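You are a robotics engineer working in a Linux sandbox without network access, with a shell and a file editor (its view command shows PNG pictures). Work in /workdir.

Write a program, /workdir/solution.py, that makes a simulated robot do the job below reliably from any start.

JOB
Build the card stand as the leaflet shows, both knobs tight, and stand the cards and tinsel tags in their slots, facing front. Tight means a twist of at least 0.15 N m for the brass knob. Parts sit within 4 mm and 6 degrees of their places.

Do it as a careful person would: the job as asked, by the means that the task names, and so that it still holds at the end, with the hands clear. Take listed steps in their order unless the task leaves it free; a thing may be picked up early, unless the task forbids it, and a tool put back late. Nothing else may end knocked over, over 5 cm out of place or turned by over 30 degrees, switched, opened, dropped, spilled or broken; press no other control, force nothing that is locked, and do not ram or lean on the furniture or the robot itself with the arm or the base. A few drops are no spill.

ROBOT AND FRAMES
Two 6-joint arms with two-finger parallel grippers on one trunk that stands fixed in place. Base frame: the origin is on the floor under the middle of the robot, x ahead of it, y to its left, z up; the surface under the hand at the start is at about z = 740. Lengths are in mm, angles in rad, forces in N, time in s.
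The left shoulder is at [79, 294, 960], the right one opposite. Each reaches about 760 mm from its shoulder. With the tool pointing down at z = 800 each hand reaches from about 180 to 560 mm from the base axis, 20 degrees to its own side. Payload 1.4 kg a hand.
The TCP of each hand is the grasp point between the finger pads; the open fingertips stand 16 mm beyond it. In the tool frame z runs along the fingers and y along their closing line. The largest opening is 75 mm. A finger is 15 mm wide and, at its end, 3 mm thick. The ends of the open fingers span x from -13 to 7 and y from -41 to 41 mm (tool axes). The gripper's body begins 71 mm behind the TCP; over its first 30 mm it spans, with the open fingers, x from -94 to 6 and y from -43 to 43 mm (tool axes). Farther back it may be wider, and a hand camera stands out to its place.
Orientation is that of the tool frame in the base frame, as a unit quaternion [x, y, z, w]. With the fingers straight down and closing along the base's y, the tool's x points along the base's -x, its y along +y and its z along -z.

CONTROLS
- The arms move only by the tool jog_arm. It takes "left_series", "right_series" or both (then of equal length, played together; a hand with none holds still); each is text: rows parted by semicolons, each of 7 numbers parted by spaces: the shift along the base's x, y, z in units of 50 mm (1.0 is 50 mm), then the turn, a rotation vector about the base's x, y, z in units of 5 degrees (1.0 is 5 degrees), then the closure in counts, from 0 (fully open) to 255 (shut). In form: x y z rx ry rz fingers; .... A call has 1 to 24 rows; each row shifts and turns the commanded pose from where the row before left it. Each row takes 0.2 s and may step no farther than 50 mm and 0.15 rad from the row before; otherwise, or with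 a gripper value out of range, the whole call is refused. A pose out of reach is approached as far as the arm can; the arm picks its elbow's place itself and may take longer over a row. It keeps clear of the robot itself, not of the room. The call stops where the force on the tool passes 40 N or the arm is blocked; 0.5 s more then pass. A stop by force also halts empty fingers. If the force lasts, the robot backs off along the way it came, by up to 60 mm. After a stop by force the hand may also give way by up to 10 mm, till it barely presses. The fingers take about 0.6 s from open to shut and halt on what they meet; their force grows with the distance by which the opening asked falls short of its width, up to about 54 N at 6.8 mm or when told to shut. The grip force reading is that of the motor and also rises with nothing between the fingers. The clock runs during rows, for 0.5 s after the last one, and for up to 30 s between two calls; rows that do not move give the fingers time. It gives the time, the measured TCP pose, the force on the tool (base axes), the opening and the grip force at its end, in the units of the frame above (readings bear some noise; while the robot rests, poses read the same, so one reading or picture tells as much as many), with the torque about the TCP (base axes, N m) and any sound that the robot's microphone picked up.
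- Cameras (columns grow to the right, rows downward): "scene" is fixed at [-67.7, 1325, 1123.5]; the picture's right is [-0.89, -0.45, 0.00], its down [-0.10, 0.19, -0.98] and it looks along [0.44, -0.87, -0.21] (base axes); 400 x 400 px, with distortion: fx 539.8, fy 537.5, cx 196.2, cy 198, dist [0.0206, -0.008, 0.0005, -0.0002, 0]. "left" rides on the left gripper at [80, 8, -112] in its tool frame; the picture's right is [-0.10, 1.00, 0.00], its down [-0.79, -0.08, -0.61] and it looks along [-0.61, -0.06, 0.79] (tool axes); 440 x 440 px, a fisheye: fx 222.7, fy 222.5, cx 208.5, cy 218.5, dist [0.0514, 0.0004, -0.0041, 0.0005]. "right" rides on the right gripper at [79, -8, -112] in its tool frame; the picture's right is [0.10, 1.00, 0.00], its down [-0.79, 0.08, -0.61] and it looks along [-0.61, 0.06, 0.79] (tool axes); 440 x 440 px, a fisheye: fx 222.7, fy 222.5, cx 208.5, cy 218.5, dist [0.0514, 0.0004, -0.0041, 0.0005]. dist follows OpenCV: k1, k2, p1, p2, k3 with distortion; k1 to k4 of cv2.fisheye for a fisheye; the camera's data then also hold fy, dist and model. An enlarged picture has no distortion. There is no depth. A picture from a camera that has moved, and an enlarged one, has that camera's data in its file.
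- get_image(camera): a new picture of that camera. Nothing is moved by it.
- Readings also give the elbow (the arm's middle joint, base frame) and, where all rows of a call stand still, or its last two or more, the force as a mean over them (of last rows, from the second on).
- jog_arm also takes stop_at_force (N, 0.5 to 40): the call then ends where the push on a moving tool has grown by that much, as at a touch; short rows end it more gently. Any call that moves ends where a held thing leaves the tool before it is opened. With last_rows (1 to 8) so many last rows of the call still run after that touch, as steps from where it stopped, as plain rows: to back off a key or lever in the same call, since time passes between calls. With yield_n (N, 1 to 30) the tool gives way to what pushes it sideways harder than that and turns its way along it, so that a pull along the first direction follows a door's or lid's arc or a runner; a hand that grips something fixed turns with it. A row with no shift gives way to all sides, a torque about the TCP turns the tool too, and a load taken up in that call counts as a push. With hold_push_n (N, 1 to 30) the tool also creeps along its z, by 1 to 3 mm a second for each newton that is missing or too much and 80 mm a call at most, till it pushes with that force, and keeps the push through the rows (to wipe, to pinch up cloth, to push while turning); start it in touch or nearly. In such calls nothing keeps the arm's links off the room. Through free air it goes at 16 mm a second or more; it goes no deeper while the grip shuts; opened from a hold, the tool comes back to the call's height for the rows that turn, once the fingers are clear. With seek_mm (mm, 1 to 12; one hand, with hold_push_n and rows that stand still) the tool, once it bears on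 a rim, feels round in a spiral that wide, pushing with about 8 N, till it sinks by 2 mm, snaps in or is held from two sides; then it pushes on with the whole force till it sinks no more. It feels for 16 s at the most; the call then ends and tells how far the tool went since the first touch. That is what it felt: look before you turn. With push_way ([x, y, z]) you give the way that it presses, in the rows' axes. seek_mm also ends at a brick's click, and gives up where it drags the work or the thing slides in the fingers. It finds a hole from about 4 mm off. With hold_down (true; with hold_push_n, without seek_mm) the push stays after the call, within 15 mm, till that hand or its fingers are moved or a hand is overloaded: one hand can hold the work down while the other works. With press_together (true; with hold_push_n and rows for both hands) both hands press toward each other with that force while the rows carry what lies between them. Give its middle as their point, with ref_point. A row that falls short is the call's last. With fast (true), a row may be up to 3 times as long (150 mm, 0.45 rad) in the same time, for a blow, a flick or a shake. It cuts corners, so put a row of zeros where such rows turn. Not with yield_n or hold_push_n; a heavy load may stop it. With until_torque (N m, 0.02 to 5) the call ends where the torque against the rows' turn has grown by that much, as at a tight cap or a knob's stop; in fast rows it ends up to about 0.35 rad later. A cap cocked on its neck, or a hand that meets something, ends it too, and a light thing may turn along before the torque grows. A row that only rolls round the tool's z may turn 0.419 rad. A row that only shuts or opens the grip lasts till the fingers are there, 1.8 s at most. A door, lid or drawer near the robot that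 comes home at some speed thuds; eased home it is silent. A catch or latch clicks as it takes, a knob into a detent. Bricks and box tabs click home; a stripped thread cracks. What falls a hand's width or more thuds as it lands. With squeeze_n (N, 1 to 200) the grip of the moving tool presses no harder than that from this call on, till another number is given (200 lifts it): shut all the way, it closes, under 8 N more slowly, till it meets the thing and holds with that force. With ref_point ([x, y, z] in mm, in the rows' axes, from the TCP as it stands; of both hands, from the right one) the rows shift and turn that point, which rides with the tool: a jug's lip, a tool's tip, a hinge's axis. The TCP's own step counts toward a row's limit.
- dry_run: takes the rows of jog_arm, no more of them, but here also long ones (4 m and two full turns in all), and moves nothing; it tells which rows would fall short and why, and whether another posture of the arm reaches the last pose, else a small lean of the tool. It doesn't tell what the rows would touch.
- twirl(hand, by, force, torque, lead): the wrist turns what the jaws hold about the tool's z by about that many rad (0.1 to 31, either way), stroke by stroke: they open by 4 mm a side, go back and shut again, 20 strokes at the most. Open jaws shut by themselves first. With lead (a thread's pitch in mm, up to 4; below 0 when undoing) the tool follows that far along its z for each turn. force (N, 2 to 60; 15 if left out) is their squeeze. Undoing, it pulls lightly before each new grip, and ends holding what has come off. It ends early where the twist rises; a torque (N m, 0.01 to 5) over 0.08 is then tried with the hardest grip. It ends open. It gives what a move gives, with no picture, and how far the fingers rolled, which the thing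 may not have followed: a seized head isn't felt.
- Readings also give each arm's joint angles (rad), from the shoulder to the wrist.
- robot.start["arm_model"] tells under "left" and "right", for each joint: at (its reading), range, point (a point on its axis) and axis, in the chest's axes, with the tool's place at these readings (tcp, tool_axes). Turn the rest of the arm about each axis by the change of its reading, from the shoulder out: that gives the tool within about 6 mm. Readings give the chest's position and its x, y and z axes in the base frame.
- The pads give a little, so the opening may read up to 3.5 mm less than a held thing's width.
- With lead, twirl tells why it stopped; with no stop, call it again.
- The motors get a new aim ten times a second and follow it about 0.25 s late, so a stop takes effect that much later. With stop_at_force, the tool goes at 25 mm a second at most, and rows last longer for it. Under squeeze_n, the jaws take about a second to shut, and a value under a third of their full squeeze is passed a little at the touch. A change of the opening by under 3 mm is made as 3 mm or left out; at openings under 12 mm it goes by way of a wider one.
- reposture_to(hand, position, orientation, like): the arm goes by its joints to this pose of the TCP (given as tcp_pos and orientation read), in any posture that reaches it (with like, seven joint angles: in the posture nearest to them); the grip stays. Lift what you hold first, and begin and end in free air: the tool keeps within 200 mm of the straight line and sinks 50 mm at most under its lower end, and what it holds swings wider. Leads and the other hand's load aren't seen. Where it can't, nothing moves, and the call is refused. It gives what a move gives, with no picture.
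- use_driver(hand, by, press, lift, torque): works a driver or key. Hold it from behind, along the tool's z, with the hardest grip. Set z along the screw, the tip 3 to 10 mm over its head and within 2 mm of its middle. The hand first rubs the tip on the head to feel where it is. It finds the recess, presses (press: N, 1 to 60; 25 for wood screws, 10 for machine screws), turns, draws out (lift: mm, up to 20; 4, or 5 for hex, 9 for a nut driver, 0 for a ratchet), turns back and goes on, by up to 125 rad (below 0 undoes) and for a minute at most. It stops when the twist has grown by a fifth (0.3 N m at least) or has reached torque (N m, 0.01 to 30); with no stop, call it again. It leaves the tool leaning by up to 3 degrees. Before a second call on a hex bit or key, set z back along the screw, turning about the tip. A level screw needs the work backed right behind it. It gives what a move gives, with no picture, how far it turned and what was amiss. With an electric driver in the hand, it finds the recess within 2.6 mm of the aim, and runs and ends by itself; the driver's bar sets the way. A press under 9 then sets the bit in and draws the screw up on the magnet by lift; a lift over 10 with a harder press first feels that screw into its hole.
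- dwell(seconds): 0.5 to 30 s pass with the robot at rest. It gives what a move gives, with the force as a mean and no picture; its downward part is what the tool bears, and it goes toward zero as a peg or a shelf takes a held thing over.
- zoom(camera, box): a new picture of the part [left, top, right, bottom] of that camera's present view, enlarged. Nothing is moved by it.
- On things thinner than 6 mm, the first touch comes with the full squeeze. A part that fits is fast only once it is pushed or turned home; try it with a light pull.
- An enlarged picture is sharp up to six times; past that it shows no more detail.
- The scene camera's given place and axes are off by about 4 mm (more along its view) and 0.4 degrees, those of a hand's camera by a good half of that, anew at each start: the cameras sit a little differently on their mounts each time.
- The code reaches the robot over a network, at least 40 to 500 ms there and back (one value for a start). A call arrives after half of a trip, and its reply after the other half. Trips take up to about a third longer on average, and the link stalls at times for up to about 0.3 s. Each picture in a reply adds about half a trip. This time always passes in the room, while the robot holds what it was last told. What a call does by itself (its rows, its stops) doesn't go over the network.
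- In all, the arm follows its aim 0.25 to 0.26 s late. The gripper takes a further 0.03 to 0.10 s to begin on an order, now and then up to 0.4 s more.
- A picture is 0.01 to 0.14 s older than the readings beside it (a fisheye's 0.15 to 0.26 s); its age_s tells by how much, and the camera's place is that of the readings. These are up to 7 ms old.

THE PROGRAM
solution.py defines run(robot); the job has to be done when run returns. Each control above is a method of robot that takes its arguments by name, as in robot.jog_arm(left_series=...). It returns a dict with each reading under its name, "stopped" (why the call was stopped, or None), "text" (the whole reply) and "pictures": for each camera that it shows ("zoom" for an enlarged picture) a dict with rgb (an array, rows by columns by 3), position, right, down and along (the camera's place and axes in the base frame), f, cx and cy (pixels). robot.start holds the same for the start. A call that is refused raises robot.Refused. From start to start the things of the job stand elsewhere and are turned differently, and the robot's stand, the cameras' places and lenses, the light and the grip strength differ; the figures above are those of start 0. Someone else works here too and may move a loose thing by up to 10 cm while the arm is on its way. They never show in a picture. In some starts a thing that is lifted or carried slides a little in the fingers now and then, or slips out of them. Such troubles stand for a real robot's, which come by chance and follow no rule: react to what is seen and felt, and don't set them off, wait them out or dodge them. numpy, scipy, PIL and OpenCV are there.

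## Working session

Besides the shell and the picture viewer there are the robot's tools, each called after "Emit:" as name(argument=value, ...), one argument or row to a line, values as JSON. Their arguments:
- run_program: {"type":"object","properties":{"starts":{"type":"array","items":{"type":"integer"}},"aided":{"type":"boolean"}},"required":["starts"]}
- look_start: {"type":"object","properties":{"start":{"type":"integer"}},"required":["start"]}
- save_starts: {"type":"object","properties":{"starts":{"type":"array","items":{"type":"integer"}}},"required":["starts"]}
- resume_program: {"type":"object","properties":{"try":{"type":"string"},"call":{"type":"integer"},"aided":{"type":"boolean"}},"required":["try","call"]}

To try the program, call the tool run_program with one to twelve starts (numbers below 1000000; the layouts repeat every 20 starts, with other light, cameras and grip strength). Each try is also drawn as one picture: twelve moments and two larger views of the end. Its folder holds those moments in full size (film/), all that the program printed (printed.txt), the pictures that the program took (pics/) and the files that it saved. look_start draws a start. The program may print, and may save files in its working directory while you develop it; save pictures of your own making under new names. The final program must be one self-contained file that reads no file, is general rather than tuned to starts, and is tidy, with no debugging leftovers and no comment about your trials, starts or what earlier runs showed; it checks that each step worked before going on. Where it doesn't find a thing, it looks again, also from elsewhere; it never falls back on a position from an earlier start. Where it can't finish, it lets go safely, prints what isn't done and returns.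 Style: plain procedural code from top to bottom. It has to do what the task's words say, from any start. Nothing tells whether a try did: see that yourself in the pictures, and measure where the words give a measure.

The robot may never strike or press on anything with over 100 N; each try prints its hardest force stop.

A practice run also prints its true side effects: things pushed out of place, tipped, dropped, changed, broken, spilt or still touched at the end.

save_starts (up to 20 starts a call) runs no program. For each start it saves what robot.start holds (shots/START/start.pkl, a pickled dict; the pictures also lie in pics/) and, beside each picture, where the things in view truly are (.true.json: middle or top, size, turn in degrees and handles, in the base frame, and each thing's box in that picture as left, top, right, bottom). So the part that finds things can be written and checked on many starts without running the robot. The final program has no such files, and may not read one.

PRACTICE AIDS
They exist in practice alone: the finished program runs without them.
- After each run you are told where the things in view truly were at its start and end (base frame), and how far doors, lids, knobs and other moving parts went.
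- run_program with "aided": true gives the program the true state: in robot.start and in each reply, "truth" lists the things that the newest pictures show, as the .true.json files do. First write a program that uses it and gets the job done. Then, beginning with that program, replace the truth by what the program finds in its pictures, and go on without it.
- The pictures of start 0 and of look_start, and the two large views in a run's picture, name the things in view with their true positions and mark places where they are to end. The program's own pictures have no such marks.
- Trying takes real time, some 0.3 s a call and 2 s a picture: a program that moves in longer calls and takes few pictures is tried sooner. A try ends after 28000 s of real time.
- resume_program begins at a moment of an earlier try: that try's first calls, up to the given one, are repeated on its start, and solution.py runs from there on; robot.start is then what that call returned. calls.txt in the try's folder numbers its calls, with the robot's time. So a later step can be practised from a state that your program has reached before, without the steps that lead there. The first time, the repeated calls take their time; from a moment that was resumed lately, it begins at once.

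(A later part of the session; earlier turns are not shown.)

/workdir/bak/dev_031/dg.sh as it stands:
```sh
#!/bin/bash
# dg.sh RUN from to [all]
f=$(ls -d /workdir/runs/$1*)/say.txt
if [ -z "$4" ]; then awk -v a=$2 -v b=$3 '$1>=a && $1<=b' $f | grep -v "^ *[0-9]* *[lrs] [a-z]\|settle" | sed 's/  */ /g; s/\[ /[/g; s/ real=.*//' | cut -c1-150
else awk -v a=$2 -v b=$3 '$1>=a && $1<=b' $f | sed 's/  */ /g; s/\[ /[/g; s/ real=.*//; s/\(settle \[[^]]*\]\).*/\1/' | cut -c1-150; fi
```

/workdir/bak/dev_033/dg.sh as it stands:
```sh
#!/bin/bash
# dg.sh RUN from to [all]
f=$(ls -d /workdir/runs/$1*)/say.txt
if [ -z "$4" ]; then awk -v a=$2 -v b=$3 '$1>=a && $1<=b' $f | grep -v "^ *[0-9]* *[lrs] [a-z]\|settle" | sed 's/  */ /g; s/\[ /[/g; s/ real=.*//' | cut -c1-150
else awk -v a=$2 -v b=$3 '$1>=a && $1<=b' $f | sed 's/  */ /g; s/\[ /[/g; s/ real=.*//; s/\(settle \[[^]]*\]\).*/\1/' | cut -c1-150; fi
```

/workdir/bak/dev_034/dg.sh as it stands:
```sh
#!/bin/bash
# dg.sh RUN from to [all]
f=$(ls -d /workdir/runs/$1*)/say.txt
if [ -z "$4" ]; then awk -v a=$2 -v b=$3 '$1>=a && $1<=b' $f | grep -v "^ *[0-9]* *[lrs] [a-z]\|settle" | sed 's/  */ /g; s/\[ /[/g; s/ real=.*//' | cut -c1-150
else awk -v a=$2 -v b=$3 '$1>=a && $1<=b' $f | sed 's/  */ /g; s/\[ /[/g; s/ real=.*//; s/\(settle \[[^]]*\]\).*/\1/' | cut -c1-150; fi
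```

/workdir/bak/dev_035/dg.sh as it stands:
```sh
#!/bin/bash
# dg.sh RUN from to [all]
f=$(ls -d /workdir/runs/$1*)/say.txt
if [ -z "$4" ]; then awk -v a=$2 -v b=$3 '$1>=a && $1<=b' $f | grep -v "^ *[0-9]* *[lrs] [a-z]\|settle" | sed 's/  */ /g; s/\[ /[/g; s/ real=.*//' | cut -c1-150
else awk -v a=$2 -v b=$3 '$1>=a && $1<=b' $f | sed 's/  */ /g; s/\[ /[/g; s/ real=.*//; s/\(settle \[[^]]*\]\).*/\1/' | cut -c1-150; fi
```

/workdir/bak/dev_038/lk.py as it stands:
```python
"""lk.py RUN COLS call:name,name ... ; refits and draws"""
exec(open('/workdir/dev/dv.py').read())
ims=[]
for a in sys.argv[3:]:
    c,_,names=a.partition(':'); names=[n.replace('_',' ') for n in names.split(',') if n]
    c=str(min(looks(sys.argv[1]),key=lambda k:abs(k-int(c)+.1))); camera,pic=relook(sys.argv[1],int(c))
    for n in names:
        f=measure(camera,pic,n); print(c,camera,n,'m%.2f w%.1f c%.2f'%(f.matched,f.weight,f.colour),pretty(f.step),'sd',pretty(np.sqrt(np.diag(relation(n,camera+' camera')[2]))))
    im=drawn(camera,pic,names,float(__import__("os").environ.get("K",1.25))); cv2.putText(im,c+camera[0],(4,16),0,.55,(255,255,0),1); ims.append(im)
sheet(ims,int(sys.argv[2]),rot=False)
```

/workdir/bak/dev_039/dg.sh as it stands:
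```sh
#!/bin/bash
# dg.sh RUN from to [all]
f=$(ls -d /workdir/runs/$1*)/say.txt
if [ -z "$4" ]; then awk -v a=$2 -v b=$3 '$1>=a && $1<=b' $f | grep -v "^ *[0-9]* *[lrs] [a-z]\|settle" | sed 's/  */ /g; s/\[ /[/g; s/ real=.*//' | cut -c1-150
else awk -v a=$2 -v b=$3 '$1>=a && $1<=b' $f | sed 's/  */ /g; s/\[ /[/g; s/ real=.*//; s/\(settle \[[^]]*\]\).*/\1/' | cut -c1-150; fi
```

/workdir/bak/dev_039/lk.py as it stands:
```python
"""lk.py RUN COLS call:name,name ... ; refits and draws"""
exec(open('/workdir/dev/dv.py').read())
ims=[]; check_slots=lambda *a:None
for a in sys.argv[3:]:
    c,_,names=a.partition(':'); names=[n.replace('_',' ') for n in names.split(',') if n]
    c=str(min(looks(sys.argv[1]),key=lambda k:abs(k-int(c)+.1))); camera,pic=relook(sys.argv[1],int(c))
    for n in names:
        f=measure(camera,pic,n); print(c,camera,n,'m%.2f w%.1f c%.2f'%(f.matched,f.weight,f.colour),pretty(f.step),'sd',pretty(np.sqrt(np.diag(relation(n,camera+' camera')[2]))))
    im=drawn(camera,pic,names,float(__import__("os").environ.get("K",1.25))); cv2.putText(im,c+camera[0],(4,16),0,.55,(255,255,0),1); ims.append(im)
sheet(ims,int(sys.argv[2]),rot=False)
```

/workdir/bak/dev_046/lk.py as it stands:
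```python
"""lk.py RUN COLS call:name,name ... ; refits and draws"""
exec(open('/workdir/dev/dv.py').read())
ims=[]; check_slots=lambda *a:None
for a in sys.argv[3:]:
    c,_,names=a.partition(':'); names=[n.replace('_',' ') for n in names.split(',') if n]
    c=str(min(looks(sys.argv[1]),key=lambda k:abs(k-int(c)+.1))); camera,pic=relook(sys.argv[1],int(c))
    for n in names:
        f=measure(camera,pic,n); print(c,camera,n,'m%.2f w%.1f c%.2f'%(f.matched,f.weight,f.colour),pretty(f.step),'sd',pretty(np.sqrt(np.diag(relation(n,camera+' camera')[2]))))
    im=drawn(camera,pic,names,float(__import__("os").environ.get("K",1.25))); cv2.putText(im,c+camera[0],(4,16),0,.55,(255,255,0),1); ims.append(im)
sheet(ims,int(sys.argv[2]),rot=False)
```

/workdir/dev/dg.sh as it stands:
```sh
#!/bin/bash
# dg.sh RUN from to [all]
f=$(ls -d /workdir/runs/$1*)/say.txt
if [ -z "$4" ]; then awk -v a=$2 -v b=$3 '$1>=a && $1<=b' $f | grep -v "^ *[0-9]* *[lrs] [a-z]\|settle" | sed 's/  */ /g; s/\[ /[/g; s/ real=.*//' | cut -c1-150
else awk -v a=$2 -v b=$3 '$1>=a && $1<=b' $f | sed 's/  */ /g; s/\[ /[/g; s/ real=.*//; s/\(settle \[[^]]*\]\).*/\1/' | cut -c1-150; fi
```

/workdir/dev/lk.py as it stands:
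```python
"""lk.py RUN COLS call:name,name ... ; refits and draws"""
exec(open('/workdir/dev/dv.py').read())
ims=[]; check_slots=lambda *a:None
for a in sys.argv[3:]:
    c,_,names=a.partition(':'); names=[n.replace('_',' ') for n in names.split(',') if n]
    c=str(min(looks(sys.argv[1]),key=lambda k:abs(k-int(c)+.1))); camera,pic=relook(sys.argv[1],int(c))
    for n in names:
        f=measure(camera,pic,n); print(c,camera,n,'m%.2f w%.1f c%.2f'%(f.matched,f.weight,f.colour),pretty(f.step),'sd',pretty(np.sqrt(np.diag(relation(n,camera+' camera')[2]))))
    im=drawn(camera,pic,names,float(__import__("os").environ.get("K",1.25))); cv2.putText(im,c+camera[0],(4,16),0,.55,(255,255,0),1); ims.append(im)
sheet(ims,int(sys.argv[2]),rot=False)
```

Emit:
run_program(
  starts=[108,109,110,111,112,113,114,115,116,117,118,119],
)

```text
start 108: the program ran to its end; ended at 2491 s after 1180 calls; force stops 0; side effects: none; picture: runs/046_start108/film.png
truly, at the start (base frame, mm): stand base middle [506.0, 44.0, 768.0], turned -97.0 degrees; stepped side middle [354.0, -331.0, 804.0], turned -92.0 degrees; stepped side middle [434.0, -333.0, 804.0], turned -92.0 degrees; red rail middle [460.0, 348.0, 770.0], turned -5.0 degrees; green rail middle [505.0, 513.0, 751.0], turned 169.0 degrees; blue rail middle [455.0, 297.0, 770.0], turned -5.0 degrees; post middle [304.0, 104.0, 753.0], turned 85.0 degrees; post middle [347.0, 101.0, 753.0], turned 85.0 degrees; top bar middle [464.0, 400.0, 767.0], turned -5.0 degrees; tinsel tag middle [378.0, -208.0, 795.0], turned -92.0 degrees; tinsel tag middle [420.0, -210.0, 795.0], turned -92.0 degrees; tinsel tag middle [506.0, -212.0, 795.0], turned -92.0 degrees; tinsel tag middle [592.0, -214.0, 795.0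], turned -92.0 degrees; tinsel tag middle [334.0, -207.0, 795.0], turned -92.0 degrees; tinsel tag middle [464.0, -211.0, 795.0], turned -92.0 degrees; tinsel tag middle [549.0, -213.0, 795.0], turned -92.0 degrees
truly, at the end (base frame, mm): stand base middle [479.0, 43.0, 768.0], turned -91.0 degrees; stepped side middle [464.0, 161.0, 806.0], turned -1.0 degrees; stepped side middle [459.0, -75.0, 806.0], turned -1.0 degrees; red rail middle [421.0, 43.0, 787.0], turned -91.0 degrees; green rail middle [461.0, 42.0, 825.0], turned -91.0 degrees; blue rail middle [501.0, 42.0, 863.0], turned -91.0 degrees; post middle [548.0, 189.0, 865.0], turned -93.0 degrees; post middle [543.0, -107.0, 865.0], turned -3.0 degrees; top bar middle [546.0, 42.0, 946.0], turned -91.0 degrees; tinsel tag middle [417.0, 161.0, 835.0], turned -91.0 degrees; tinsel tag middle [416.0, 83.0, 835.0], turned -91.0 degrees; tinsel tag middle [414.0, 4.0, 835.0], turned -91.0 degrees; tinsel tag middle [412.0, -76.0, 835.0], turned -91.0 degrees; tinsel tag middle [457.0, 122.0, 873.0], turned -91.0 degrees; tinsel tag middle [455.0, 43.0, 873.0], turned -91.0 degrees; tinsel tag middle [454.0, -37.0, 873.0], turned -91.0 degrees
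bar: the bar does not go in
bar: the bar does not go in
rack: the right hand does not get to its grip
rack: the rack does not slide
The stand is built and all cards and tags are in.

start 109: the program ran to its end; ended at 2256 s after 973 calls; force stops 0; side effects: none; picture: runs/046_start109/film.png
truly, at the start (base frame, mm): stand base middle [436.0, 119.0, 768.0], turned -86.0 degrees; stepped side middle [243.0, -280.0, 804.0], turned -90.0 degrees; stepped side middle [323.0, -280.0, 804.0], turned -90.0 degrees; red rail middle [378.0, 399.0, 770.0], turned 0.0 degrees; green rail middle [393.0, 564.0, 753.0], turned 1.0 degrees; blue rail middle [378.0, 347.0, 770.0], turned 0.0 degrees; post middle [209.0, 163.0, 753.0], turned 88.0 degrees; post middle [253.0, 161.0, 753.0], turned 88.0 degrees; top bar middle [378.0, 451.0, 767.0], turned 0.0 degrees; tinsel tag middle [264.0, -157.0, 795.0], turned -90.0 degrees; tinsel tag middle [306.0, -157.0, 795.0], turned -90.0 degrees; tinsel tag middle [392.0, -157.0, 795.0], turned -90.0 degrees; tinsel tag middle [478.0, -157.0, 795.0], turned -90.0 degrees; tinsel tag middle [220.0, -157.0, 795.0], turned -90.0 degrees; tinsel tag middle [350.0, -157.0, 795.0], turned -90.0 degrees; tinsel tag middle [435.0, -157.0, 795.0], turned -90.0 degrees
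truly, at the end (base frame, mm): stand base middle [435.0, 119.0, 768.0], turned -85.0 degrees; stepped side middle [408.0, 235.0, 806.0], turned 5.0 degrees; stepped side middle [426.0, 0.0, 806.0], turned 5.0 degrees; red rail middle [377.0, 114.0, 787.0], turned -86.0 degrees; green rail middle [417.0, 117.0, 825.0], turned -85.0 degrees; blue rail middle [457.0, 121.0, 863.0], turned -86.0 degrees; post middle [513.0, -23.0, 865.0], turned -88.0 degrees; top bar middle [501.0, 125.0, 946.0], turned -85.0 degrees; tinsel tag middle [362.0, 232.0, 835.0], turned -86.0 degrees; tinsel tag middle [368.0, 154.0, 835.0], turned -86.0 degrees; tinsel tag middle [374.0, 74.0, 835.0], turned -86.0 degrees; tinsel tag middle [380.0, -5.0, 835.0], turned -86.0 degrees; tinsel tag middle [405.0, 196.0, 873.0], turned -85.0 degrees; tinsel tag middle [411.0, 117.0, 873.0], turned -85.0 degrees; tinsel tag middle [417.0, 38.0, 873.0], turned -85.0 degrees; layered card middle [454.0, 196.0, 916.0], turned -86.0 degrees
knob 1: a pose is out of reach
The stand is built and all cards and tags are in.

start 110: the program ran to its end; ended at 2803 s after 1107 calls; force stops 0; side effects: none; picture: runs/046_start110/film.png
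truly, at the start (base frame, mm): stand base middle [532.0, -2.0, 768.0], turned -81.0 degrees; stepped side middle [322.0, -385.0, 804.0], turned -92.0 degrees; stepped side middle [402.0, -387.0, 804.0], turned -92.0 degrees; red rail middle [467.0, 304.0, 770.0], turned 10.0 degrees; green rail middle [464.0, 449.0, 764.0], turned 20.0 degrees; blue rail middle [476.0, 253.0, 770.0], turned 10.0 degrees; post middle [314.0, 48.0, 753.0], turned 98.0 degrees; post middle [357.0, 55.0, 753.0], turned 98.0 degrees; top bar middle [458.0, 356.0, 767.0], turned 10.0 degrees; tinsel tag middle [347.0, -262.0, 795.0], turned -92.0 degrees; tinsel tag middle [390.0, -264.0, 795.0], turned -92.0 degrees; tinsel tag middle [476.0, -267.0, 795.0], turned -92.0 degrees; tinsel tag middle [561.0, -269.0, 795.0], turned -92.0 degrees; tinsel tag middle [304.0, -261.0, 795.0], turned -92.0 degrees; tinsel tag middle [433.0, -265.0, 795.0], turned -92.0 degrees; tinsel tag middle [518.0, -268.0, 795.0], turned -92.0 degrees
truly, at the end (base frame, mm): stand base middle [481.0, 0.0, 768.0], turned -90.0 degrees; stepped side middle [463.0, 118.0, 806.0], turned 0.0 degrees; stepped side middle [464.0, -118.0, 806.0], turned 0.0 degrees; red rail middle [424.0, -1.0, 787.0], turned -90.0 degrees; green rail middle [464.0, 1.0, 825.0], turned -90.0 degrees; blue rail middle [504.0, 0.0, 863.0], turned -90.0 degrees; post middle [546.0, 149.0, 865.0], turned -91.0 degrees; post middle [548.0, -148.0, 865.0], turned -1.0 degrees; top bar middle [547.0, 1.0, 946.0], turned -90.0 degrees; tinsel tag middle [417.0, 118.0, 835.0], turned -90.0 degrees; tinsel tag middle [417.0, 40.0, 835.0], turned -90.0 degrees; tinsel tag middle [418.0, -41.0, 835.0], turned -90.0 degrees; tinsel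 tag middle [418.0, -119.0, 835.0], turned -90.0 degrees; tinsel tag middle [457.0, 79.0, 873.0], turned -90.0 degrees; tinsel tag middle [457.0, 0.0, 873.0], turned -90.0 degrees; tinsel tag middle [458.0, -78.0, 873.0], turned -90.0 degrees
blue rail: the blue rail does not go in
rack: the right hand does not get to its grip
The stand is built and all cards and tags are in.

start 111: the program ran to its end; ended at 2782 s after 1322 calls; force stops 0; side effects: none; picture: runs/046_start111/film.png
truly, at the start (base frame, mm): stand base middle [539.0, 119.0, 768.0], turned -100.0 degrees; stepped side middle [349.0, -282.0, 804.0], turned -92.0 degrees; stepped side middle [429.0, -284.0, 804.0], turned -92.0 degrees; red rail middle [478.0, 399.0, 770.0], turned 0.0 degrees; green rail middle [444.0, 518.0, 770.0], turned 173.0 degrees; blue rail middle [478.0, 347.0, 770.0], turned 0.0 degrees; post middle [308.0, 139.0, 753.0], turned 99.0 degrees; post middle [352.0, 145.0, 753.0], turned 99.0 degrees; top bar middle [478.0, 451.0, 767.0], turned 0.0 degrees; tinsel tag middle [373.0, -159.0, 795.0], turned -92.0 degrees; tinsel tag middle [416.0, -161.0, 795.0], turned -92.0 degrees; tinsel tag middle [502.0, -163.0, 795.0], turned -92.0 degrees; tinsel tag middle [588.0, -165.0, 795.0], turned -92.0 degrees; tinsel tag middle [330.0, -158.0, 795.0], turned -92.0 degrees; tinsel tag middle [459.0, -162.0, 795.0], turned -92.0 degrees; tinsel tag middle [545.0, -164.0, 795.0], turned -92.0 degrees
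truly, at the end (base frame, mm): stand base middle [487.0, 116.0, 768.0], turned -91.0 degrees; stepped side middle [470.0, 234.0, 806.0], turned -1.0 degrees; stepped side middle [468.0, -2.0, 806.0], turned 0.0 degrees; red rail middle [429.0, 116.0, 787.0], turned -90.0 degrees; green rail middle [468.0, 116.0, 825.0], turned 90.0 degrees; blue rail middle [509.0, 116.0, 863.0], turned -90.0 degrees; post middle [554.0, 264.0, 865.0], turned -92.0 degrees; post middle [551.0, -33.0, 865.0], turned -92.0 degrees; top bar middle [553.0, 115.0, 946.0], turned 89.0 degrees; tinsel tag middle [423.0, 235.0, 835.0], turned -90.0 degrees; tinsel tag middle [423.0, 156.0, 835.0], turned -90.0 degrees; tinsel tag middle [422.0, 76.0, 835.0], turned -90.0 degrees; tinsel tag middle [422.0, -2.0, 835.0], turned -90.0 degrees; tinsel tag middle [463.0, 196.0, 873.0], turned -90.0 degrees; tinsel tag middle [462.0, 117.0, 873.0], turned -90.0 degrees; tinsel tag middle [462.0, 38.0, 873.0], turned -90.0 degrees
rack: the right hand does not get to its grip
yellow card: the yellow card does not go in
yellow card: the yellow card does not go in
tag 0: the tag 0 does not come free
The stand is built and all cards and tags are in.

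start 112: the program ran to its end; ended at 2660 s after 1206 calls; force stops 0; side effects: none; picture: runs/046_start112/film.png
truly, at the start (base frame, mm): stand base middle [484.0, 24.0, 768.0], turned -87.0 degrees; stepped side middle [304.0, -377.0, 804.0], turned -92.0 degrees; stepped side middle [384.0, -380.0, 804.0], turned -92.0 degrees; red rail middle [428.0, 299.0, 770.0], turned 0.0 degrees; green rail middle [462.0, 474.0, 763.0], turned -147.0 degrees; blue rail middle [428.0, 247.0, 770.0], turned 0.0 degrees; post middle [287.0, 50.0, 753.0], turned 78.0 degrees; post middle [330.0, 41.0, 753.0], turned 78.0 degrees; top bar middle [428.0, 351.0, 767.0], turned 0.0 degrees; tinsel tag middle [328.0, -255.0, 795.0], turned -92.0 degrees; tinsel tag middle [371.0, -256.0, 795.0], turned -92.0 degrees; tinsel tag middle [457.0, -259.0, 795.0], turned -92.0 degrees; tinsel tag middle [543.0, -262.0, 795.0], turned -92.0 degrees; tinsel tag middle [285.0, -253.0, 795.0], turned -92.0 degrees; tinsel tag middle [414.0, -258.0, 795.0], turned -92.0 degrees; tinsel tag middle [500.0, -260.0, 795.0], turned -92.0 degrees
truly, at the end (base frame, mm): stand base middle [475.0, 23.0, 768.0], turned -89.0 degrees; stepped side middle [455.0, 140.0, 806.0], turned 1.0 degrees; stepped side middle [459.0, -96.0, 806.0], turned 1.0 degrees; red rail middle [417.0, 21.0, 787.0], turned -89.0 degrees; green rail middle [457.0, 22.0, 825.0], turned 91.0 degrees; blue rail middle [497.0, 23.0, 863.0], turned -89.0 degrees; post middle [538.0, 172.0, 865.0], turned -90.0 degrees; post middle [544.0, -125.0, 865.0], turned 1.0 degrees; top bar middle [541.0, 23.0, 946.0], turned -89.0 degrees; tinsel tag middle [408.0, 140.0, 835.0], turned -89.0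 degrees; tinsel tag middle [410.0, 60.0, 835.0], turned -89.0 degrees; tinsel tag middle [411.0, -19.0, 835.0], turned -89.0 degrees; tinsel tag middle [412.0, -98.0, 835.0], turned -89.0 degrees; tinsel tag middle [449.0, 101.0, 873.0], turned -89.0 degrees; tinsel tag middle [450.0, 22.0, 873.0], turned -89.0 degrees; tinsel tag middle [451.0, -58.0, 873.0], turned -89.0 degrees
knob 1: stopped in row 5 (right hand): the held thing left the tool; the commanded pose is now the measured one
knob 1: stopped in row 5 (right hand): the held thing left the tool; the commanded pose is now the measured one
knob 1: stopped in row 5 (right hand): the held thing left the tool; the commanded pose is now the measured one
knob 1: stopped in row 5 (right hand): the held thing left the tool; the commanded pose is now the measured one
knob 1: stopped in row 5 (right hand): the held thing left the tool; the commanded pose is now the measured one
knob 1: stopped in row 1 (right hand): the held thing left the tool; the commanded pose is now the measured one
knob 1: stopped in row 3 (right hand): the held thing left the tool; the commanded pose is now the measured one
The stand is built and all cards and tags are in.

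start 113: the program ran to its end; ended at 2097 s after 968 calls; force stops 0; side effects: none; picture: runs/046_start113/film.png
truly, at the start (base frame, mm): stand base middle [428.0, 97.0, 768.0], turned -92.0 degrees; stepped side middle [250.0, -283.0, 804.0], turned -93.0 degrees; stepped side middle [330.0, -287.0, 804.0], turned -93.0 degrees; red rail middle [370.0, 388.0, 770.0], turned 0.0 degrees; green rail middle [387.0, 560.0, 759.0], turned -20.0 degrees; blue rail middle [369.0, 336.0, 770.0], turned 0.0 degrees; post middle [231.0, 151.0, 753.0], turned 86.0 degrees; post middle [274.0, 148.0, 753.0], turned 86.0 degrees; top bar middle [370.0, 440.0, 767.0], turned 0.0 degrees; tinsel tag middle [277.0, -161.0, 795.0], turned -93.0 degrees; tinsel tag middle [320.0, -164.0, 795.0], turned -93.0 degrees; tinsel tag middle [406.0, -168.0, 795.0], turned -93.0 degrees; tinsel tag middle [492.0, -173.0, 795.0], turned -93.0 degrees; tinsel tag middle [234.0, -159.0, 795.0], turned -93.0 degrees; tinsel tag middle [363.0, -166.0, 795.0], turned -93.0 degrees; tinsel tag middle [449.0, -171.0, 795.0], turned -93.0 degrees
truly, at the end (base frame, mm): stand base middle [428.0, 97.0, 768.0], turned -92.0 degrees; stepped side middle [416.0, 215.0, 806.0], turned -2.0 degrees; stepped side middle [405.0, -20.0, 806.0], turned -3.0 degrees; red rail middle [369.0, 99.0, 791.0], turned -93.0 degrees; green rail middle [410.0, 97.0, 825.0], turned -92.0 degrees; blue rail middle [450.0, 95.0, 863.0], turned -93.0 degrees; post middle [501.0, 242.0, 865.0], turned 176.0 degrees; post middle [488.0, -54.0, 865.0], turned -4.0 degrees; top bar middle [494.0, 93.0, 946.0], turned -93.0 degrees; tinsel tag middle [380.0, 219.0, 837.0], turned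 -93.0 degrees; tinsel tag middle [375.0, 140.0, 839.0], turned -93.0 degrees; tinsel tag middle [371.0, 60.0, 841.0], turned -93.0 degrees; tinsel tag middle [366.0, -18.0, 843.0], turned -93.0 degrees; tinsel tag middle [407.0, 176.0, 873.0], turned -92.0 degrees; tinsel tag middle [404.0, 98.0, 873.0], turned -92.0 degrees; tinsel tag middle [401.0, 18.0, 873.0], turned -92.0 degrees
post 0: stopped in row 12 (right hand): the held thing left the tool; the commanded pose is now the measured one
navy card: the navy card does not go in
The stand is built and all cards and tags are in.

start 114: the program ran to its end; ended at 2355 s after 1104 calls; force stops 0; side effects: none; picture: runs/046_start114/film.png
truly, at the start (base frame, mm): stand base middle [596.0, -41.0, 768.0], turned -93.0 degrees; stepped side middle [393.0, -436.0, 804.0], turned -89.0 degrees; stepped side middle [473.0, -435.0, 804.0], turned -89.0 degrees; red rail middle [539.0, 252.0, 770.0], turned 2.0 degrees; green rail middle [519.0, 386.0, 765.0], turned 21.0 degrees; blue rail middle [541.0, 200.0, 770.0], turned 2.0 degrees; post middle [375.0, 15.0, 753.0], turned 95.0 degrees; post middle [419.0, 19.0, 753.0], turned 95.0 degrees; top bar middle [537.0, 304.0, 767.0], turned 2.0 degrees; tinsel tag middle [412.0, -312.0, 795.0], turned -89.0 degrees; tinsel tag middle [455.0, -312.0, 795.0], turned -89.0 degrees; tinsel tag middle [541.0, -311.0, 795.0], turned -89.0 degrees; tinsel tag middle [626.0, -310.0, 795.0], turned -89.0 degrees; tinsel tag middle [369.0, -313.0, 795.0], turned -89.0 degrees; tinsel tag middle [498.0, -312.0, 795.0], turned -89.0 degrees; tinsel tag middle [584.0, -311.0, 795.0], turned -89.0 degrees
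truly, at the end (base frame, mm): stand base middle [508.0, -42.0, 768.0], turned -87.0 degrees; stepped side middle [484.0, 75.0, 806.0], turned 3.0 degrees; stepped side middle [497.0, -160.0, 806.0], turned 3.0 degrees; red rail middle [450.0, -45.0, 787.0], turned -87.0 degrees; green rail middle [490.0, -43.0, 825.0], turned -87.0 degrees; blue rail middle [530.0, -40.0, 863.0], turned -87.0 degrees; post middle [582.0, -186.0, 865.0], turned -89.0 degrees; post middle [566.0, 110.0, 865.0], turned -88.0 degrees; top bar middle [575.0, -39.0, 946.0], turned -87.0 degrees; tinsel tag middle [437.0, 72.0, 835.0], turned -87.0 degrees; tinsel tag middle [442.0, -6.0, 835.0], turned -87.0 degrees; tinsel tag middle [446.0, -86.0, 835.0], turned -87.0 degrees; tinsel tag middle [450.0, -164.0, 835.0], turned -87.0 degrees; tinsel tag middle [479.0, 35.0, 873.0], turned -87.0 degrees; tinsel tag middle [484.0, -44.0, 873.0], turned -87.0 degrees; tinsel tag middle [488.0, -123.0, 873.0], turned -87.0 degrees
post 1: no grip on the post 1
navy card: the navy card is not where it was
navy card: the navy card does not go in
rack: the rack does not slide
The stand is built and all cards and tags are in.

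start 115: the program ran to its end; ended at 2132 s after 1028 calls; force stops 0; side effects: none; picture: runs/046_start115/film.png
truly, at the start (base frame, mm): stand base middle [546.0, 135.0, 768.0], turned -84.0 degrees; stepped side middle [350.0, -232.0, 804.0], turned -92.0 degrees; stepped side middle [430.0, -235.0, 804.0], turned -92.0 degrees; red rail middle [478.0, 449.0, 770.0], turned 0.0 degrees; green rail middle [523.0, 642.0, 753.0], turned 10.0 degrees; blue rail middle [478.0, 397.0, 770.0], turned 0.0 degrees; post middle [343.0, 216.0, 753.0], turned 85.0 degrees; post middle [387.0, 212.0, 753.0], turned 85.0 degrees; top bar middle [478.0, 501.0, 767.0], turned 0.0 degrees; tinsel tag middle [375.0, -110.0, 795.0], turned -92.0 degrees; tinsel tag middle [418.0, -112.0, 795.0], turned -92.0 degrees; tinsel tag middle [504.0, -115.0, 795.0], turned -92.0 degrees; tinsel tag middle [590.0, -119.0, 795.0], turned -92.0 degrees; tinsel tag middle [332.0, -108.0, 795.0], turned -92.0 degrees; tinsel tag middle [461.0, -113.0, 795.0], turned -92.0 degrees; tinsel tag middle [547.0, -117.0, 795.0], turned -92.0 degrees
truly, at the end (base frame, mm): stand base middle [482.0, 133.0, 768.0], turned -90.0 degrees; stepped side middle [463.0, 251.0, 806.0], turned 0.0 degrees; stepped side middle [465.0, 15.0, 806.0], turned 0.0 degrees; red rail middle [424.0, 133.0, 787.0], turned -89.0 degrees; green rail middle [464.0, 133.0, 825.0], turned -90.0 degrees; blue rail middle [504.0, 133.0, 863.0], turned -90.0 degrees; post middle [547.0, 282.0, 865.0], turned -1.0 degrees; post middle [549.0, -15.0, 865.0], turned -1.0 degrees; top bar middle [547.0, 133.0, 946.0], turned 91.0 degrees; tinsel tag middle [374.0, -113.0, 795.0], turned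 -93.0 degrees; tinsel tag middle [416.0, -116.0, 795.0], turned -93.0 degrees; tinsel tag middle [502.0, -120.0, 795.0], turned -93.0 degrees; tinsel tag middle [588.0, -125.0, 795.0], turned -93.0 degrees; tinsel tag middle [331.0, -111.0, 795.0], turned -93.0 degrees; tinsel tag middle [459.0, -118.0, 795.0], turned -93.0 degrees; tinsel tag middle [545.0, -123.0, 795.0], turned -93.0 degrees
knob 1: stopped in row 3 (right hand): the held thing left the tool; the commanded pose is now the measured one
rack: the right hand does not get to its grip
winter card: stopped in row 9 (right hand): the held thing left the tool; the commanded pose is now the measured one
winter card: cannot find the winter card
winter card: cannot find the winter card
winter card: cannot find the winter card
winter card: cannot find the winter card
winter card: cannot find the winter card
winter card: cannot find the winter card
winter card: cannot find the winter card
Not done: winter card, navy card, yellow card, tag 0, tag 3, tag 5, tag 1, tag 2, tag 4, tag 6

start 116: the program ran to its end; ended at 2474 s after 1049 calls; force stops 0; side effects: none; picture: runs/046_start116/film.png
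truly, at the start (base frame, mm): stand base middle [478.0, 71.0, 768.0], turned -86.0 degrees; stepped side middle [298.0, -334.0, 804.0], turned -91.0 degrees; stepped side middle [378.0, -335.0, 804.0], turned -91.0 degrees; red rail middle [419.0, 350.0, 770.0], turned -1.0 degrees; green rail middle [393.0, 490.0, 764.0], turned -12.0 degrees; blue rail middle [418.0, 298.0, 770.0], turned -1.0 degrees; post middle [250.0, 80.0, 753.0], turned 90.0 degrees; post middle [294.0, 80.0, 753.0], turned 90.0 degrees; top bar middle [419.0, 402.0, 767.0], turned -1.0 degrees; tinsel tag middle [321.0, -211.0, 795.0], turned -91.0 degrees; tinsel tag middle [363.0, -212.0, 795.0], turned -91.0 degrees; tinsel tag middle [449.0, -214.0, 795.0], turned -91.0 degrees; tinsel tag middle [535.0, -215.0, 795.0], turned -91.0 degrees; tinsel tag middle [277.0, -211.0, 795.0], turned -91.0 degrees; tinsel tag middle [407.0, -213.0, 795.0], turned -91.0 degrees; tinsel tag middle [492.0, -214.0, 795.0], turned -91.0 degrees
truly, at the end (base frame, mm): stand base middle [448.0, 72.0, 768.0], turned -89.0 degrees; stepped side middle [429.0, 190.0, 806.0], turned 1.0 degrees; stepped side middle [431.0, -46.0, 806.0], turned 1.0 degrees; red rail middle [389.0, 71.0, 787.0], turned -90.0 degrees; green rail middle [429.0, 72.0, 825.0], turned -90.0 degrees; blue rail middle [470.0, 73.0, 863.0], turned -90.0 degrees; post middle [512.0, 221.0, 865.0], turned -91.0 degrees; post middle [515.0, -75.0, 865.0], turned -1.0 degrees; top bar middle [513.0, 73.0, 946.0], turned -89.0 degrees; tinsel tag middle [382.0, 190.0, 835.0], turned -90.0 degrees; tinsel tag middle [383.0, 111.0, 835.0], turned -90.0 degrees; tinsel tag middle [383.0, 32.0, 835.0], turned -90.0 degrees; tinsel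 tag middle [384.0, -47.0, 835.0], turned -90.0 degrees; tinsel tag middle [423.0, 151.0, 873.0], turned -90.0 degrees; tinsel tag middle [423.0, 72.0, 873.0], turned -90.0 degrees; tinsel tag middle [424.0, -7.0, 873.0], turned -90.0 degrees
rack: the right hand does not get to its grip
navy card: the navy card is not where it was
The stand is built and all cards and tags are in.

start 117: the program ran to its end; ended at 2615 s after 1113 calls; force stops 0; side effects: none; picture: runs/046_start117/film.png
truly, at the start (base frame, mm): stand base middle [519.0, -41.0, 768.0], turned -103.0 degrees; stepped side middle [343.0, -437.0, 804.0], turned -90.0 degrees; stepped side middle [423.0, -436.0, 804.0], turned -90.0 degrees; red rail middle [478.0, 249.0, 770.0], turned 0.0 degrees; green rail middle [478.0, 353.0, 770.0], turned 0.0 degrees; blue rail middle [478.0, 197.0, 770.0], turned 0.0 degrees; post middle [305.0, -4.0, 753.0], turned 92.0 degrees; post middle [349.0, -2.0, 753.0], turned 92.0 degrees; top bar middle [478.0, 301.0, 767.0], turned 0.0 degrees; tinsel tag middle [363.0, -314.0, 795.0], turned -90.0 degrees; tinsel tag middle [406.0, -313.0, 795.0], turned -90.0 degrees; tinsel tag middle [492.0, -313.0, 795.0], turned -90.0 degrees; tinsel tag middle [578.0, -313.0, 795.0], turned -90.0 degrees; tinsel tag middle [320.0, -314.0, 795.0], turned -90.0 degrees; tinsel tag middle [449.0, -313.0, 795.0], turned -90.0 degrees; tinsel tag middle [535.0, -313.0, 795.0], turned -90.0 degrees
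truly, at the end (base frame, mm): stand base middle [474.0, -42.0, 768.0], turned -91.0 degrees; stepped side middle [458.0, 77.0, 806.0], turned -1.0 degrees; stepped side middle [455.0, -159.0, 806.0], turned -1.0 degrees; red rail middle [417.0, -41.0, 787.0], turned -91.0 degrees; green rail middle [456.0, -41.0, 825.0], turned -91.0 degrees; blue rail middle [497.0, -42.0, 863.0], turned -91.0 degrees; post middle [543.0, 106.0, 865.0], turned -92.0 degrees; post middle [538.0, -191.0, 865.0], turned -2.0 degrees; top bar middle [540.0, -43.0, 946.0], turned -91.0 degrees; tinsel tag middle [412.0, 78.0, 835.0], turned -91.0 degrees; tinsel tag middle [411.0, -2.0, 835.0], turned -91.0 degrees; tinsel tag middle [410.0, -82.0, 835.0], turned -91.0 degrees; tinsel tag middle [409.0, -160.0, 835.0], turned -91.0 degrees; tinsel tag middle [452.0, 38.0, 873.0], turned -91.0 degrees; tinsel tag middle [450.0, -41.0, 873.0], turned -91.0 degrees; tinsel tag middle [449.0, -121.0, 873.0], turned -91.0 degrees
green rail: the green rail is not where it was
blue rail: the blue rail does not go in
blue rail: the blue rail does not sit right
The stand is built and all cards and tags are in.

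start 118: the program ran to its end; ended at 2230 s after 1005 calls; force stops 0; side effects: none; picture: runs/046_start118/film.png
truly, at the start (base frame, mm): stand base middle [437.0, 104.0, 768.0], turned -88.0 degrees; stepped side middle [238.0, -275.0, 804.0], turned -94.0 degrees; stepped side middle [318.0, -279.0, 804.0], turned -94.0 degrees; red rail middle [375.0, 400.0, 770.0], turned 3.0 degrees; green rail middle [369.0, 503.0, 770.0], turned 3.0 degrees; blue rail middle [377.0, 348.0, 770.0], turned 3.0 degrees; post middle [222.0, 133.0, 753.0], turned 90.0 degrees; post middle [266.0, 133.0, 753.0], turned 90.0 degrees; top bar middle [372.0, 451.0, 767.0], turned 3.0 degrees; tinsel tag middle [267.0, -153.0, 795.0], turned -94.0 degrees; tinsel tag middle [310.0, -156.0, 795.0], turned -94.0 degrees; tinsel tag middle [396.0, -162.0, 795.0], turned -94.0 degrees; tinsel tag middle [482.0, -168.0, 795.0], turned -94.0 degrees; tinsel tag middle [224.0, -150.0, 795.0], turned -94.0 degrees; tinsel tag middle [353.0, -159.0, 795.0], turned -94.0 degrees; tinsel tag middle [439.0, -165.0, 795.0], turned -94.0 degrees
truly, at the end (base frame, mm): stand base middle [437.0, 104.0, 768.0], turned -88.0 degrees; stepped side middle [415.0, 221.0, 806.0], turned 3.0 degrees; stepped side middle [424.0, -15.0, 806.0], turned 2.0 degrees; red rail middle [379.0, 101.0, 787.0], turned -88.0 degrees; green rail middle [420.0, 103.0, 825.0], turned -88.0 degrees; blue rail middle [459.0, 104.0, 863.0], turned -88.0 degrees; post middle [497.0, 254.0, 865.0], turned -89.0 degrees; post middle [510.0, -40.0, 865.0], turned 2.0 degrees; top bar middle [504.0, 107.0, 946.0], turned 92.0 degrees; tinsel tag middle [368.0, 218.0, 835.0], turned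 -88.0 degrees; tinsel tag middle [372.0, 141.0, 835.0], turned -88.0 degrees; tinsel tag middle [375.0, 62.0, 835.0], turned -88.0 degrees; tinsel tag middle [378.0, -18.0, 835.0], turned -88.0 degrees; tinsel tag middle [410.0, 181.0, 873.0], turned -88.0 degrees; tinsel tag middle [413.0, 103.0, 873.0], turned -88.0 degrees; tinsel tag middle [417.0, 23.0, 873.0], turned -88.0 degrees
The stand is built and all cards and tags are in.

start 119: the program ran to its end; ended at 2175 s after 976 calls; force stops 0; side effects: none; picture: runs/046_start119/film.png
truly, at the start (base frame, mm): stand base middle [407.0, -16.0, 768.0], turned -95.0 degrees; stepped side middle [261.0, -392.0, 804.0], turned -88.0 degrees; stepped side middle [341.0, -389.0, 804.0], turned -88.0 degrees; red rail middle [378.0, 289.0, 770.0], turned -9.0 degrees; green rail middle [404.0, 471.0, 764.0], turned -156.0 degrees; blue rail middle [370.0, 237.0, 770.0], turned -9.0 degrees; post middle [199.0, 35.0, 753.0], turned 87.0 degrees; post middle [243.0, 32.0, 753.0], turned 87.0 degrees; top bar middle [386.0, 340.0, 767.0], turned -9.0 degrees; tinsel tag middle [276.0, -268.0, 795.0], turned -88.0 degrees; tinsel tag middle [319.0, -266.0, 795.0], turned -88.0 degrees; tinsel tag middle [405.0, -263.0, 795.0], turned -88.0 degrees; tinsel tag middle [491.0, -259.0, 795.0], turned -88.0 degrees; tinsel tag middle [233.0, -270.0, 795.0], turned -88.0 degrees; tinsel tag middle [362.0, -265.0, 795.0], turned -88.0 degrees; tinsel tag middle [448.0, -261.0, 795.0], turned -88.0 degrees
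truly, at the end (base frame, mm): stand base middle [407.0, -16.0, 768.0], turned -95.0 degrees; stepped side middle [398.0, 103.0, 806.0], turned -4.0 degrees; stepped side middle [379.0, -132.0, 806.0], turned -4.0 degrees; red rail middle [349.0, -12.0, 787.0], turned -95.0 degrees; green rail middle [388.0, -15.0, 825.0], turned 85.0 degrees; blue rail middle [429.0, -18.0, 863.0], turned -94.0 degrees; post middle [484.0, 126.0, 865.0], turned -96.0 degrees; post middle [461.0, -169.0, 865.0], turned -6.0 degrees; top bar middle [473.0, -21.0, 946.0], turned -95.0 degrees; tinsel tag middle [352.0, 106.0, 835.0], turned -95.0 degrees; tinsel tag middle [346.0, 28.0, 835.0], turned -95.0 degrees; tinsel tag middle [339.0, -52.0, 835.0], turned -95.0 degrees; tinsel tag middle [333.0, -129.0, 835.0], turned -95.0 degrees; tinsel tag middle [389.0, 65.0, 873.0], turned -95.0 degrees; tinsel tag middle [382.0, -15.0, 873.0], turned -95.0 degrees; tinsel tag middle [376.0, -94.0, 873.0], turned -95.0 degrees
red rail: a pose is out of reach
tag 1: the tag 1 does not come free
The stand is built and all cards and tags are in.
```

```bash
cd /workdir/dev; grep -a "red rail" ../runs/046_start113/say.txt | grep -a "seated\|== \|TROUBLE" | sed 's/  */ /g; s/ t=.*//' | cut -c1-110; grep -a "== do_step\|TROUBLE" ../runs/046_start113/say.txt | sed 's/  */ /g; s/ t=.*//' | cut -c1-70 | sed -n 3,16p
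```

```text
 67 == do_step red rail
 75 == insert left red rail
 90 seated? red rail [ 0.4 -0.7 -0.6 | -0.2 -0.1 -0.1] [-0.2 -1. ]
 94 seated? red rail [ -0.1 0.0 -0.1 | -0.0 -0.3 0.1] [-0.1 -0.2]
 243 == do_step red rail
 243 seated? red rail [ -1.1 0.4 -0.8 | -0.0 -0.4 0.4] [-0.8 -0.9]
 67 == do_step red rail
 94 == do_step green rail
 124 == do_step blue rail
 151 == do_step post 0
 158 TROUBLE post 0 stopped in row 12 (right hand): the held thing lef
 165 == do_step post 0
 206 == do_step post 1
 243 == do_step red rail
 244 == do_step green rail
 246 == do_step blue rail
 246 == do_step bar
 284 == do_step knob 0
 437 == do_step knob 1
 612 == do_step winter card
```

```bash
cd /workdir/dev; c=$(grep -a "TROUBLE knob 1" ../runs/046_start112/say.txt | head -1 | awk '{print $1}'); ./dg.sh 046_start112 $((c-14)) $((c+32)) | cut -c1-110 | head -50
```

```text
 678 circle -5 [-0.7 6.5 0.6] ang -3.2 j6 0.09 0.18 24.5 
 679 circle -30 [-4.7 6.5 0.3] ang -28.1 j6 0.07 0.13 24.3 
 680 circle -55 [-4.2 3.6 -0.4] ang -53.6 j6 0.07 0.15 24.5 
 681 circle -80 [1.5 -3.7 -0.3] ang -79.7 j6 0.09 0.15 24.5 
 683 circle 20 [3.1 -3.7 5.6] ang 19.2 j6 -0.04 -0.05 42.3 
 686 circle -5 [-1.4 5.4 5.6] ang -3.5 j6 0.07 0.14 24.3 
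 687 circle -30 [-0.2 6.8 5.4] ang -28.8 j6 0.01 0.11 23.1 
 688 STOPPED stopped in row 5 (right hand): the held thing left the tool; the commanded pose is now the measur
 691 circle 0 [2.3 0.3 4.7] ang -0.7 j6 -0.06 -0.02 43.7 
 692 TROUBLE knob 1 stopped in row 5 (right hand): the held thing left the tool; the commanded pose is now the
 692 refind base
 694 refind knob 1
 696 == do_step knob 1 t=1602
 696 == tighten knob 1 t=1602
 696 range 20 -80 [0.3 0.4 -0.9]
 703 circle 20 [2.8 -2.2 4.9] ang 19.5 j6 -0.04 -0.06 43.7 
 704 gap l [-1.9 2.5 1.6] -0.1 ['m0.89 w13', 'm0.69 w43'] [1.2]
 705 gap r [2.7 -0.5 3.8] -0.5 ['m0.26 w20', 'm0.49 w35'] [1.2]
 708 circle -5 [1.2 5.3 2.3] ang -3.8 j6 0.06 0.11 24.1 
 709 circle -30 [2.1 7.6 2.3] ang -28.9 j6 0.01 0.05 22.6 
 710 STOPPED stopped in row 5 (right hand): the held thing left the tool; the commanded pose is now the measur
 713 circle 0 [-0.6 -0.7 2.5] ang -0.6 j6 -0.06 -0.08 43.5 
 714 TROUBLE knob 1 stopped in row 5 (right hand): the held thing left the tool; the commanded pose is now the
 714 refind base
 716 refind knob 1
 718 == do_step knob 1 t=1642
 718 == tighten knob 1 t=1642
 718 range 20 -80 [0.3 0.4 -0.9]
```

```bash
cd /workdir/dev; ./dg.sh 046_start112 600 678 | grep "circle 20\|gap\|circle -80" | cut -c1-100 | tail -16; echo; ./dg.sh 046_start112 718 880 | grep "circle 20\|gap\|TROUBLE\|== do" | cut -c1-90 | head -34; K=0.7 python3 lk.py 046_start112 4 698:bar,knob_1 699:bar,knob_1 704:bar,knob_1 705:bar,knob_1 >/dev/null
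```

```text
 641 circle -80 [4.4 -4.1 1.4] ang -80.3 j6 0.05 0.08 24.1 
 643 circle 20 [3.1 -2.2 6.2] ang 19.4 j6 -0.04 -0.05 42.2 
 646 circle -80 [4. -4.4 -1.2] ang -80.2 j6 0.05 0.08 24.5 
 648 circle 20 [4.5 -2.9 4.5] ang 19.2 j6 -0.04 -0.05 42.3 
 651 circle -80 [4.4 -5. 1.2] ang -80.2 j6 0.06 0.08 24.7 
 653 circle 20 [3.5 -2. 4.7] ang 19.3 j6 -0.04 -0.03 42.7 
 654 gap l [-1.1 2.2 2.5] -0.1 ['m0.94 w11', 'm0.72 w50'] [2.2]
 655 gap r [2.1 -1.9 3.1] -0.5 ['m0.33 w20', 'm0.53 w33'] [2.2]
 659 circle -80 [4.6 -5.1 -0.3] ang -80.5 j6 0.03 0.08 24.5 
 661 circle 20 [4.4 -2.7 6.6] ang 19.2 j6 -0.04 -0.03 42.3 
 665 circle -80 [5.2 -4.1 1.2] ang -80.1 j6 0.06 0.09 24.1 
 667 circle 20 [3.3 -1. 4.3] ang 19.3 j6 -0.06 -0.02 42.2 
 670 circle -80 [3.2 -4.1 0.6] ang -79.7 j6 0.09 0.17 24.5 
 672 circle 20 [4.1 -0.8 3.9] ang 19.3 j6 -0.05 -0.06 42.3 
 673 gap l [-1.7 2.2 1.9] -0.1 ['m0.92 w12', 'm0.70 w49'] [1.6]
 674 gap r [3.3 -3. 3.9] -0.5 ['m0.28 w22', 'm0.57 w32'] [1.6]

 718 == do_step knob 1 t=1642
 725 circle 20 [3.4 -4.2 4.4] ang 19.3 j6 -0.03 -0.05 43.5 
 726 gap l [-2.1 3.1 1.5] -0.1 ['m0.93 w12', 'm0.73 w42'] [1.2]
 727 gap r [-1.7 2.9 4.3] -0.5 ['m0.28 w17', 'm0.57 w37'] [1.2]
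 736 TROUBLE knob 1 stopped in row 5 (right hand): the held thing left the tool; the comma
 740 == do_step knob 1 t=1684
 748 gap l [-1.8 2.7 1.4] -0.1 ['m0.93 w12', 'm0.68 w41'] [1.]
 749 gap r [-2.9 -1. 1.7] -0.6 ['m0.31 w18', 'm0.52 w42'] [1.]
 757 TROUBLE knob 1 stopped in row 5 (right hand): the held thing left the tool; the comma
 761 == do_step knob 1 t=1724
 770 gap l [-1.8 2.5 1.1] -0.1 ['m0.96 w13', 'm0.65 w41'] [0.8]
 771 gap r [-1.5 -3.6 -2.6] -0.6 ['m0.31 w18', 'm0.52 w41'] [0.8]
 779 TROUBLE knob 1 stopped in row 5 (right hand): the held thing left the tool; the comma
 783 == do_step knob 1 t=1768
 791 gap l [-2. 3.8 1.2] -0.1 ['m0.93 w13', 'm0.67 w42'] [0.8]
 792 gap r [-1.3 0.1 3.8] -0.5 ['m0.29 w18', 'm0.46 w38'] [0.8]
 801 TROUBLE knob 1 stopped in row 1 (right hand): the held thing left the tool; the comma
 805 == do_step knob 1 t=1808
 812 circle 20 [3.9 -3. 2.8] ang 19.2 j6 -0.05 -0.05 43.9 
 813 gap l [-1.8 3.8 1.1] -0.1 ['m1.00 w13', 'm0.65 w42'] [0.7]
 814 gap r [-1.1 -0.3 3.6] -0.5 ['m0.27 w18', 'm0.53 w32'] [0.7]
 820 circle 20 [3.6 -3. 5.3] ang 19.3 j6 -0.04 -0.03 42.2 
 821 gap l [-1.9 4.8 1.1] -0.1 ['m0.96 w13', 'm0.72 w42'] [0.5]
 822 gap r [0.5 0.2 1.5] -0.6 ['m0.16 w18', 'm0.54 w33'] [0.5]
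 833 TROUBLE knob 1 stopped in row 3 (right hand): the held thing left the tool; the comma
 837 == do_step knob 1 t=1863
 845 gap l [-1.6 3.1 1. ] -0.1 ['m0.97 w12', 'm0.66 w41'] [0.6]
 846 gap r [-1.4 -1.8 1.8] -0.6 ['m0.96 w20', 'm0.79 w34'] [0.6 0.2]
 862 gap l [-0.5 2.4 0.4] -0.1 ['m0.93 w13', 'm0.74 w41'] [0.1]
 863 gap r [-1.6 -2.1 2.1] -0.6 ['m1.00 w19', 'm0.76 w36'] [0.1 0.3]
```

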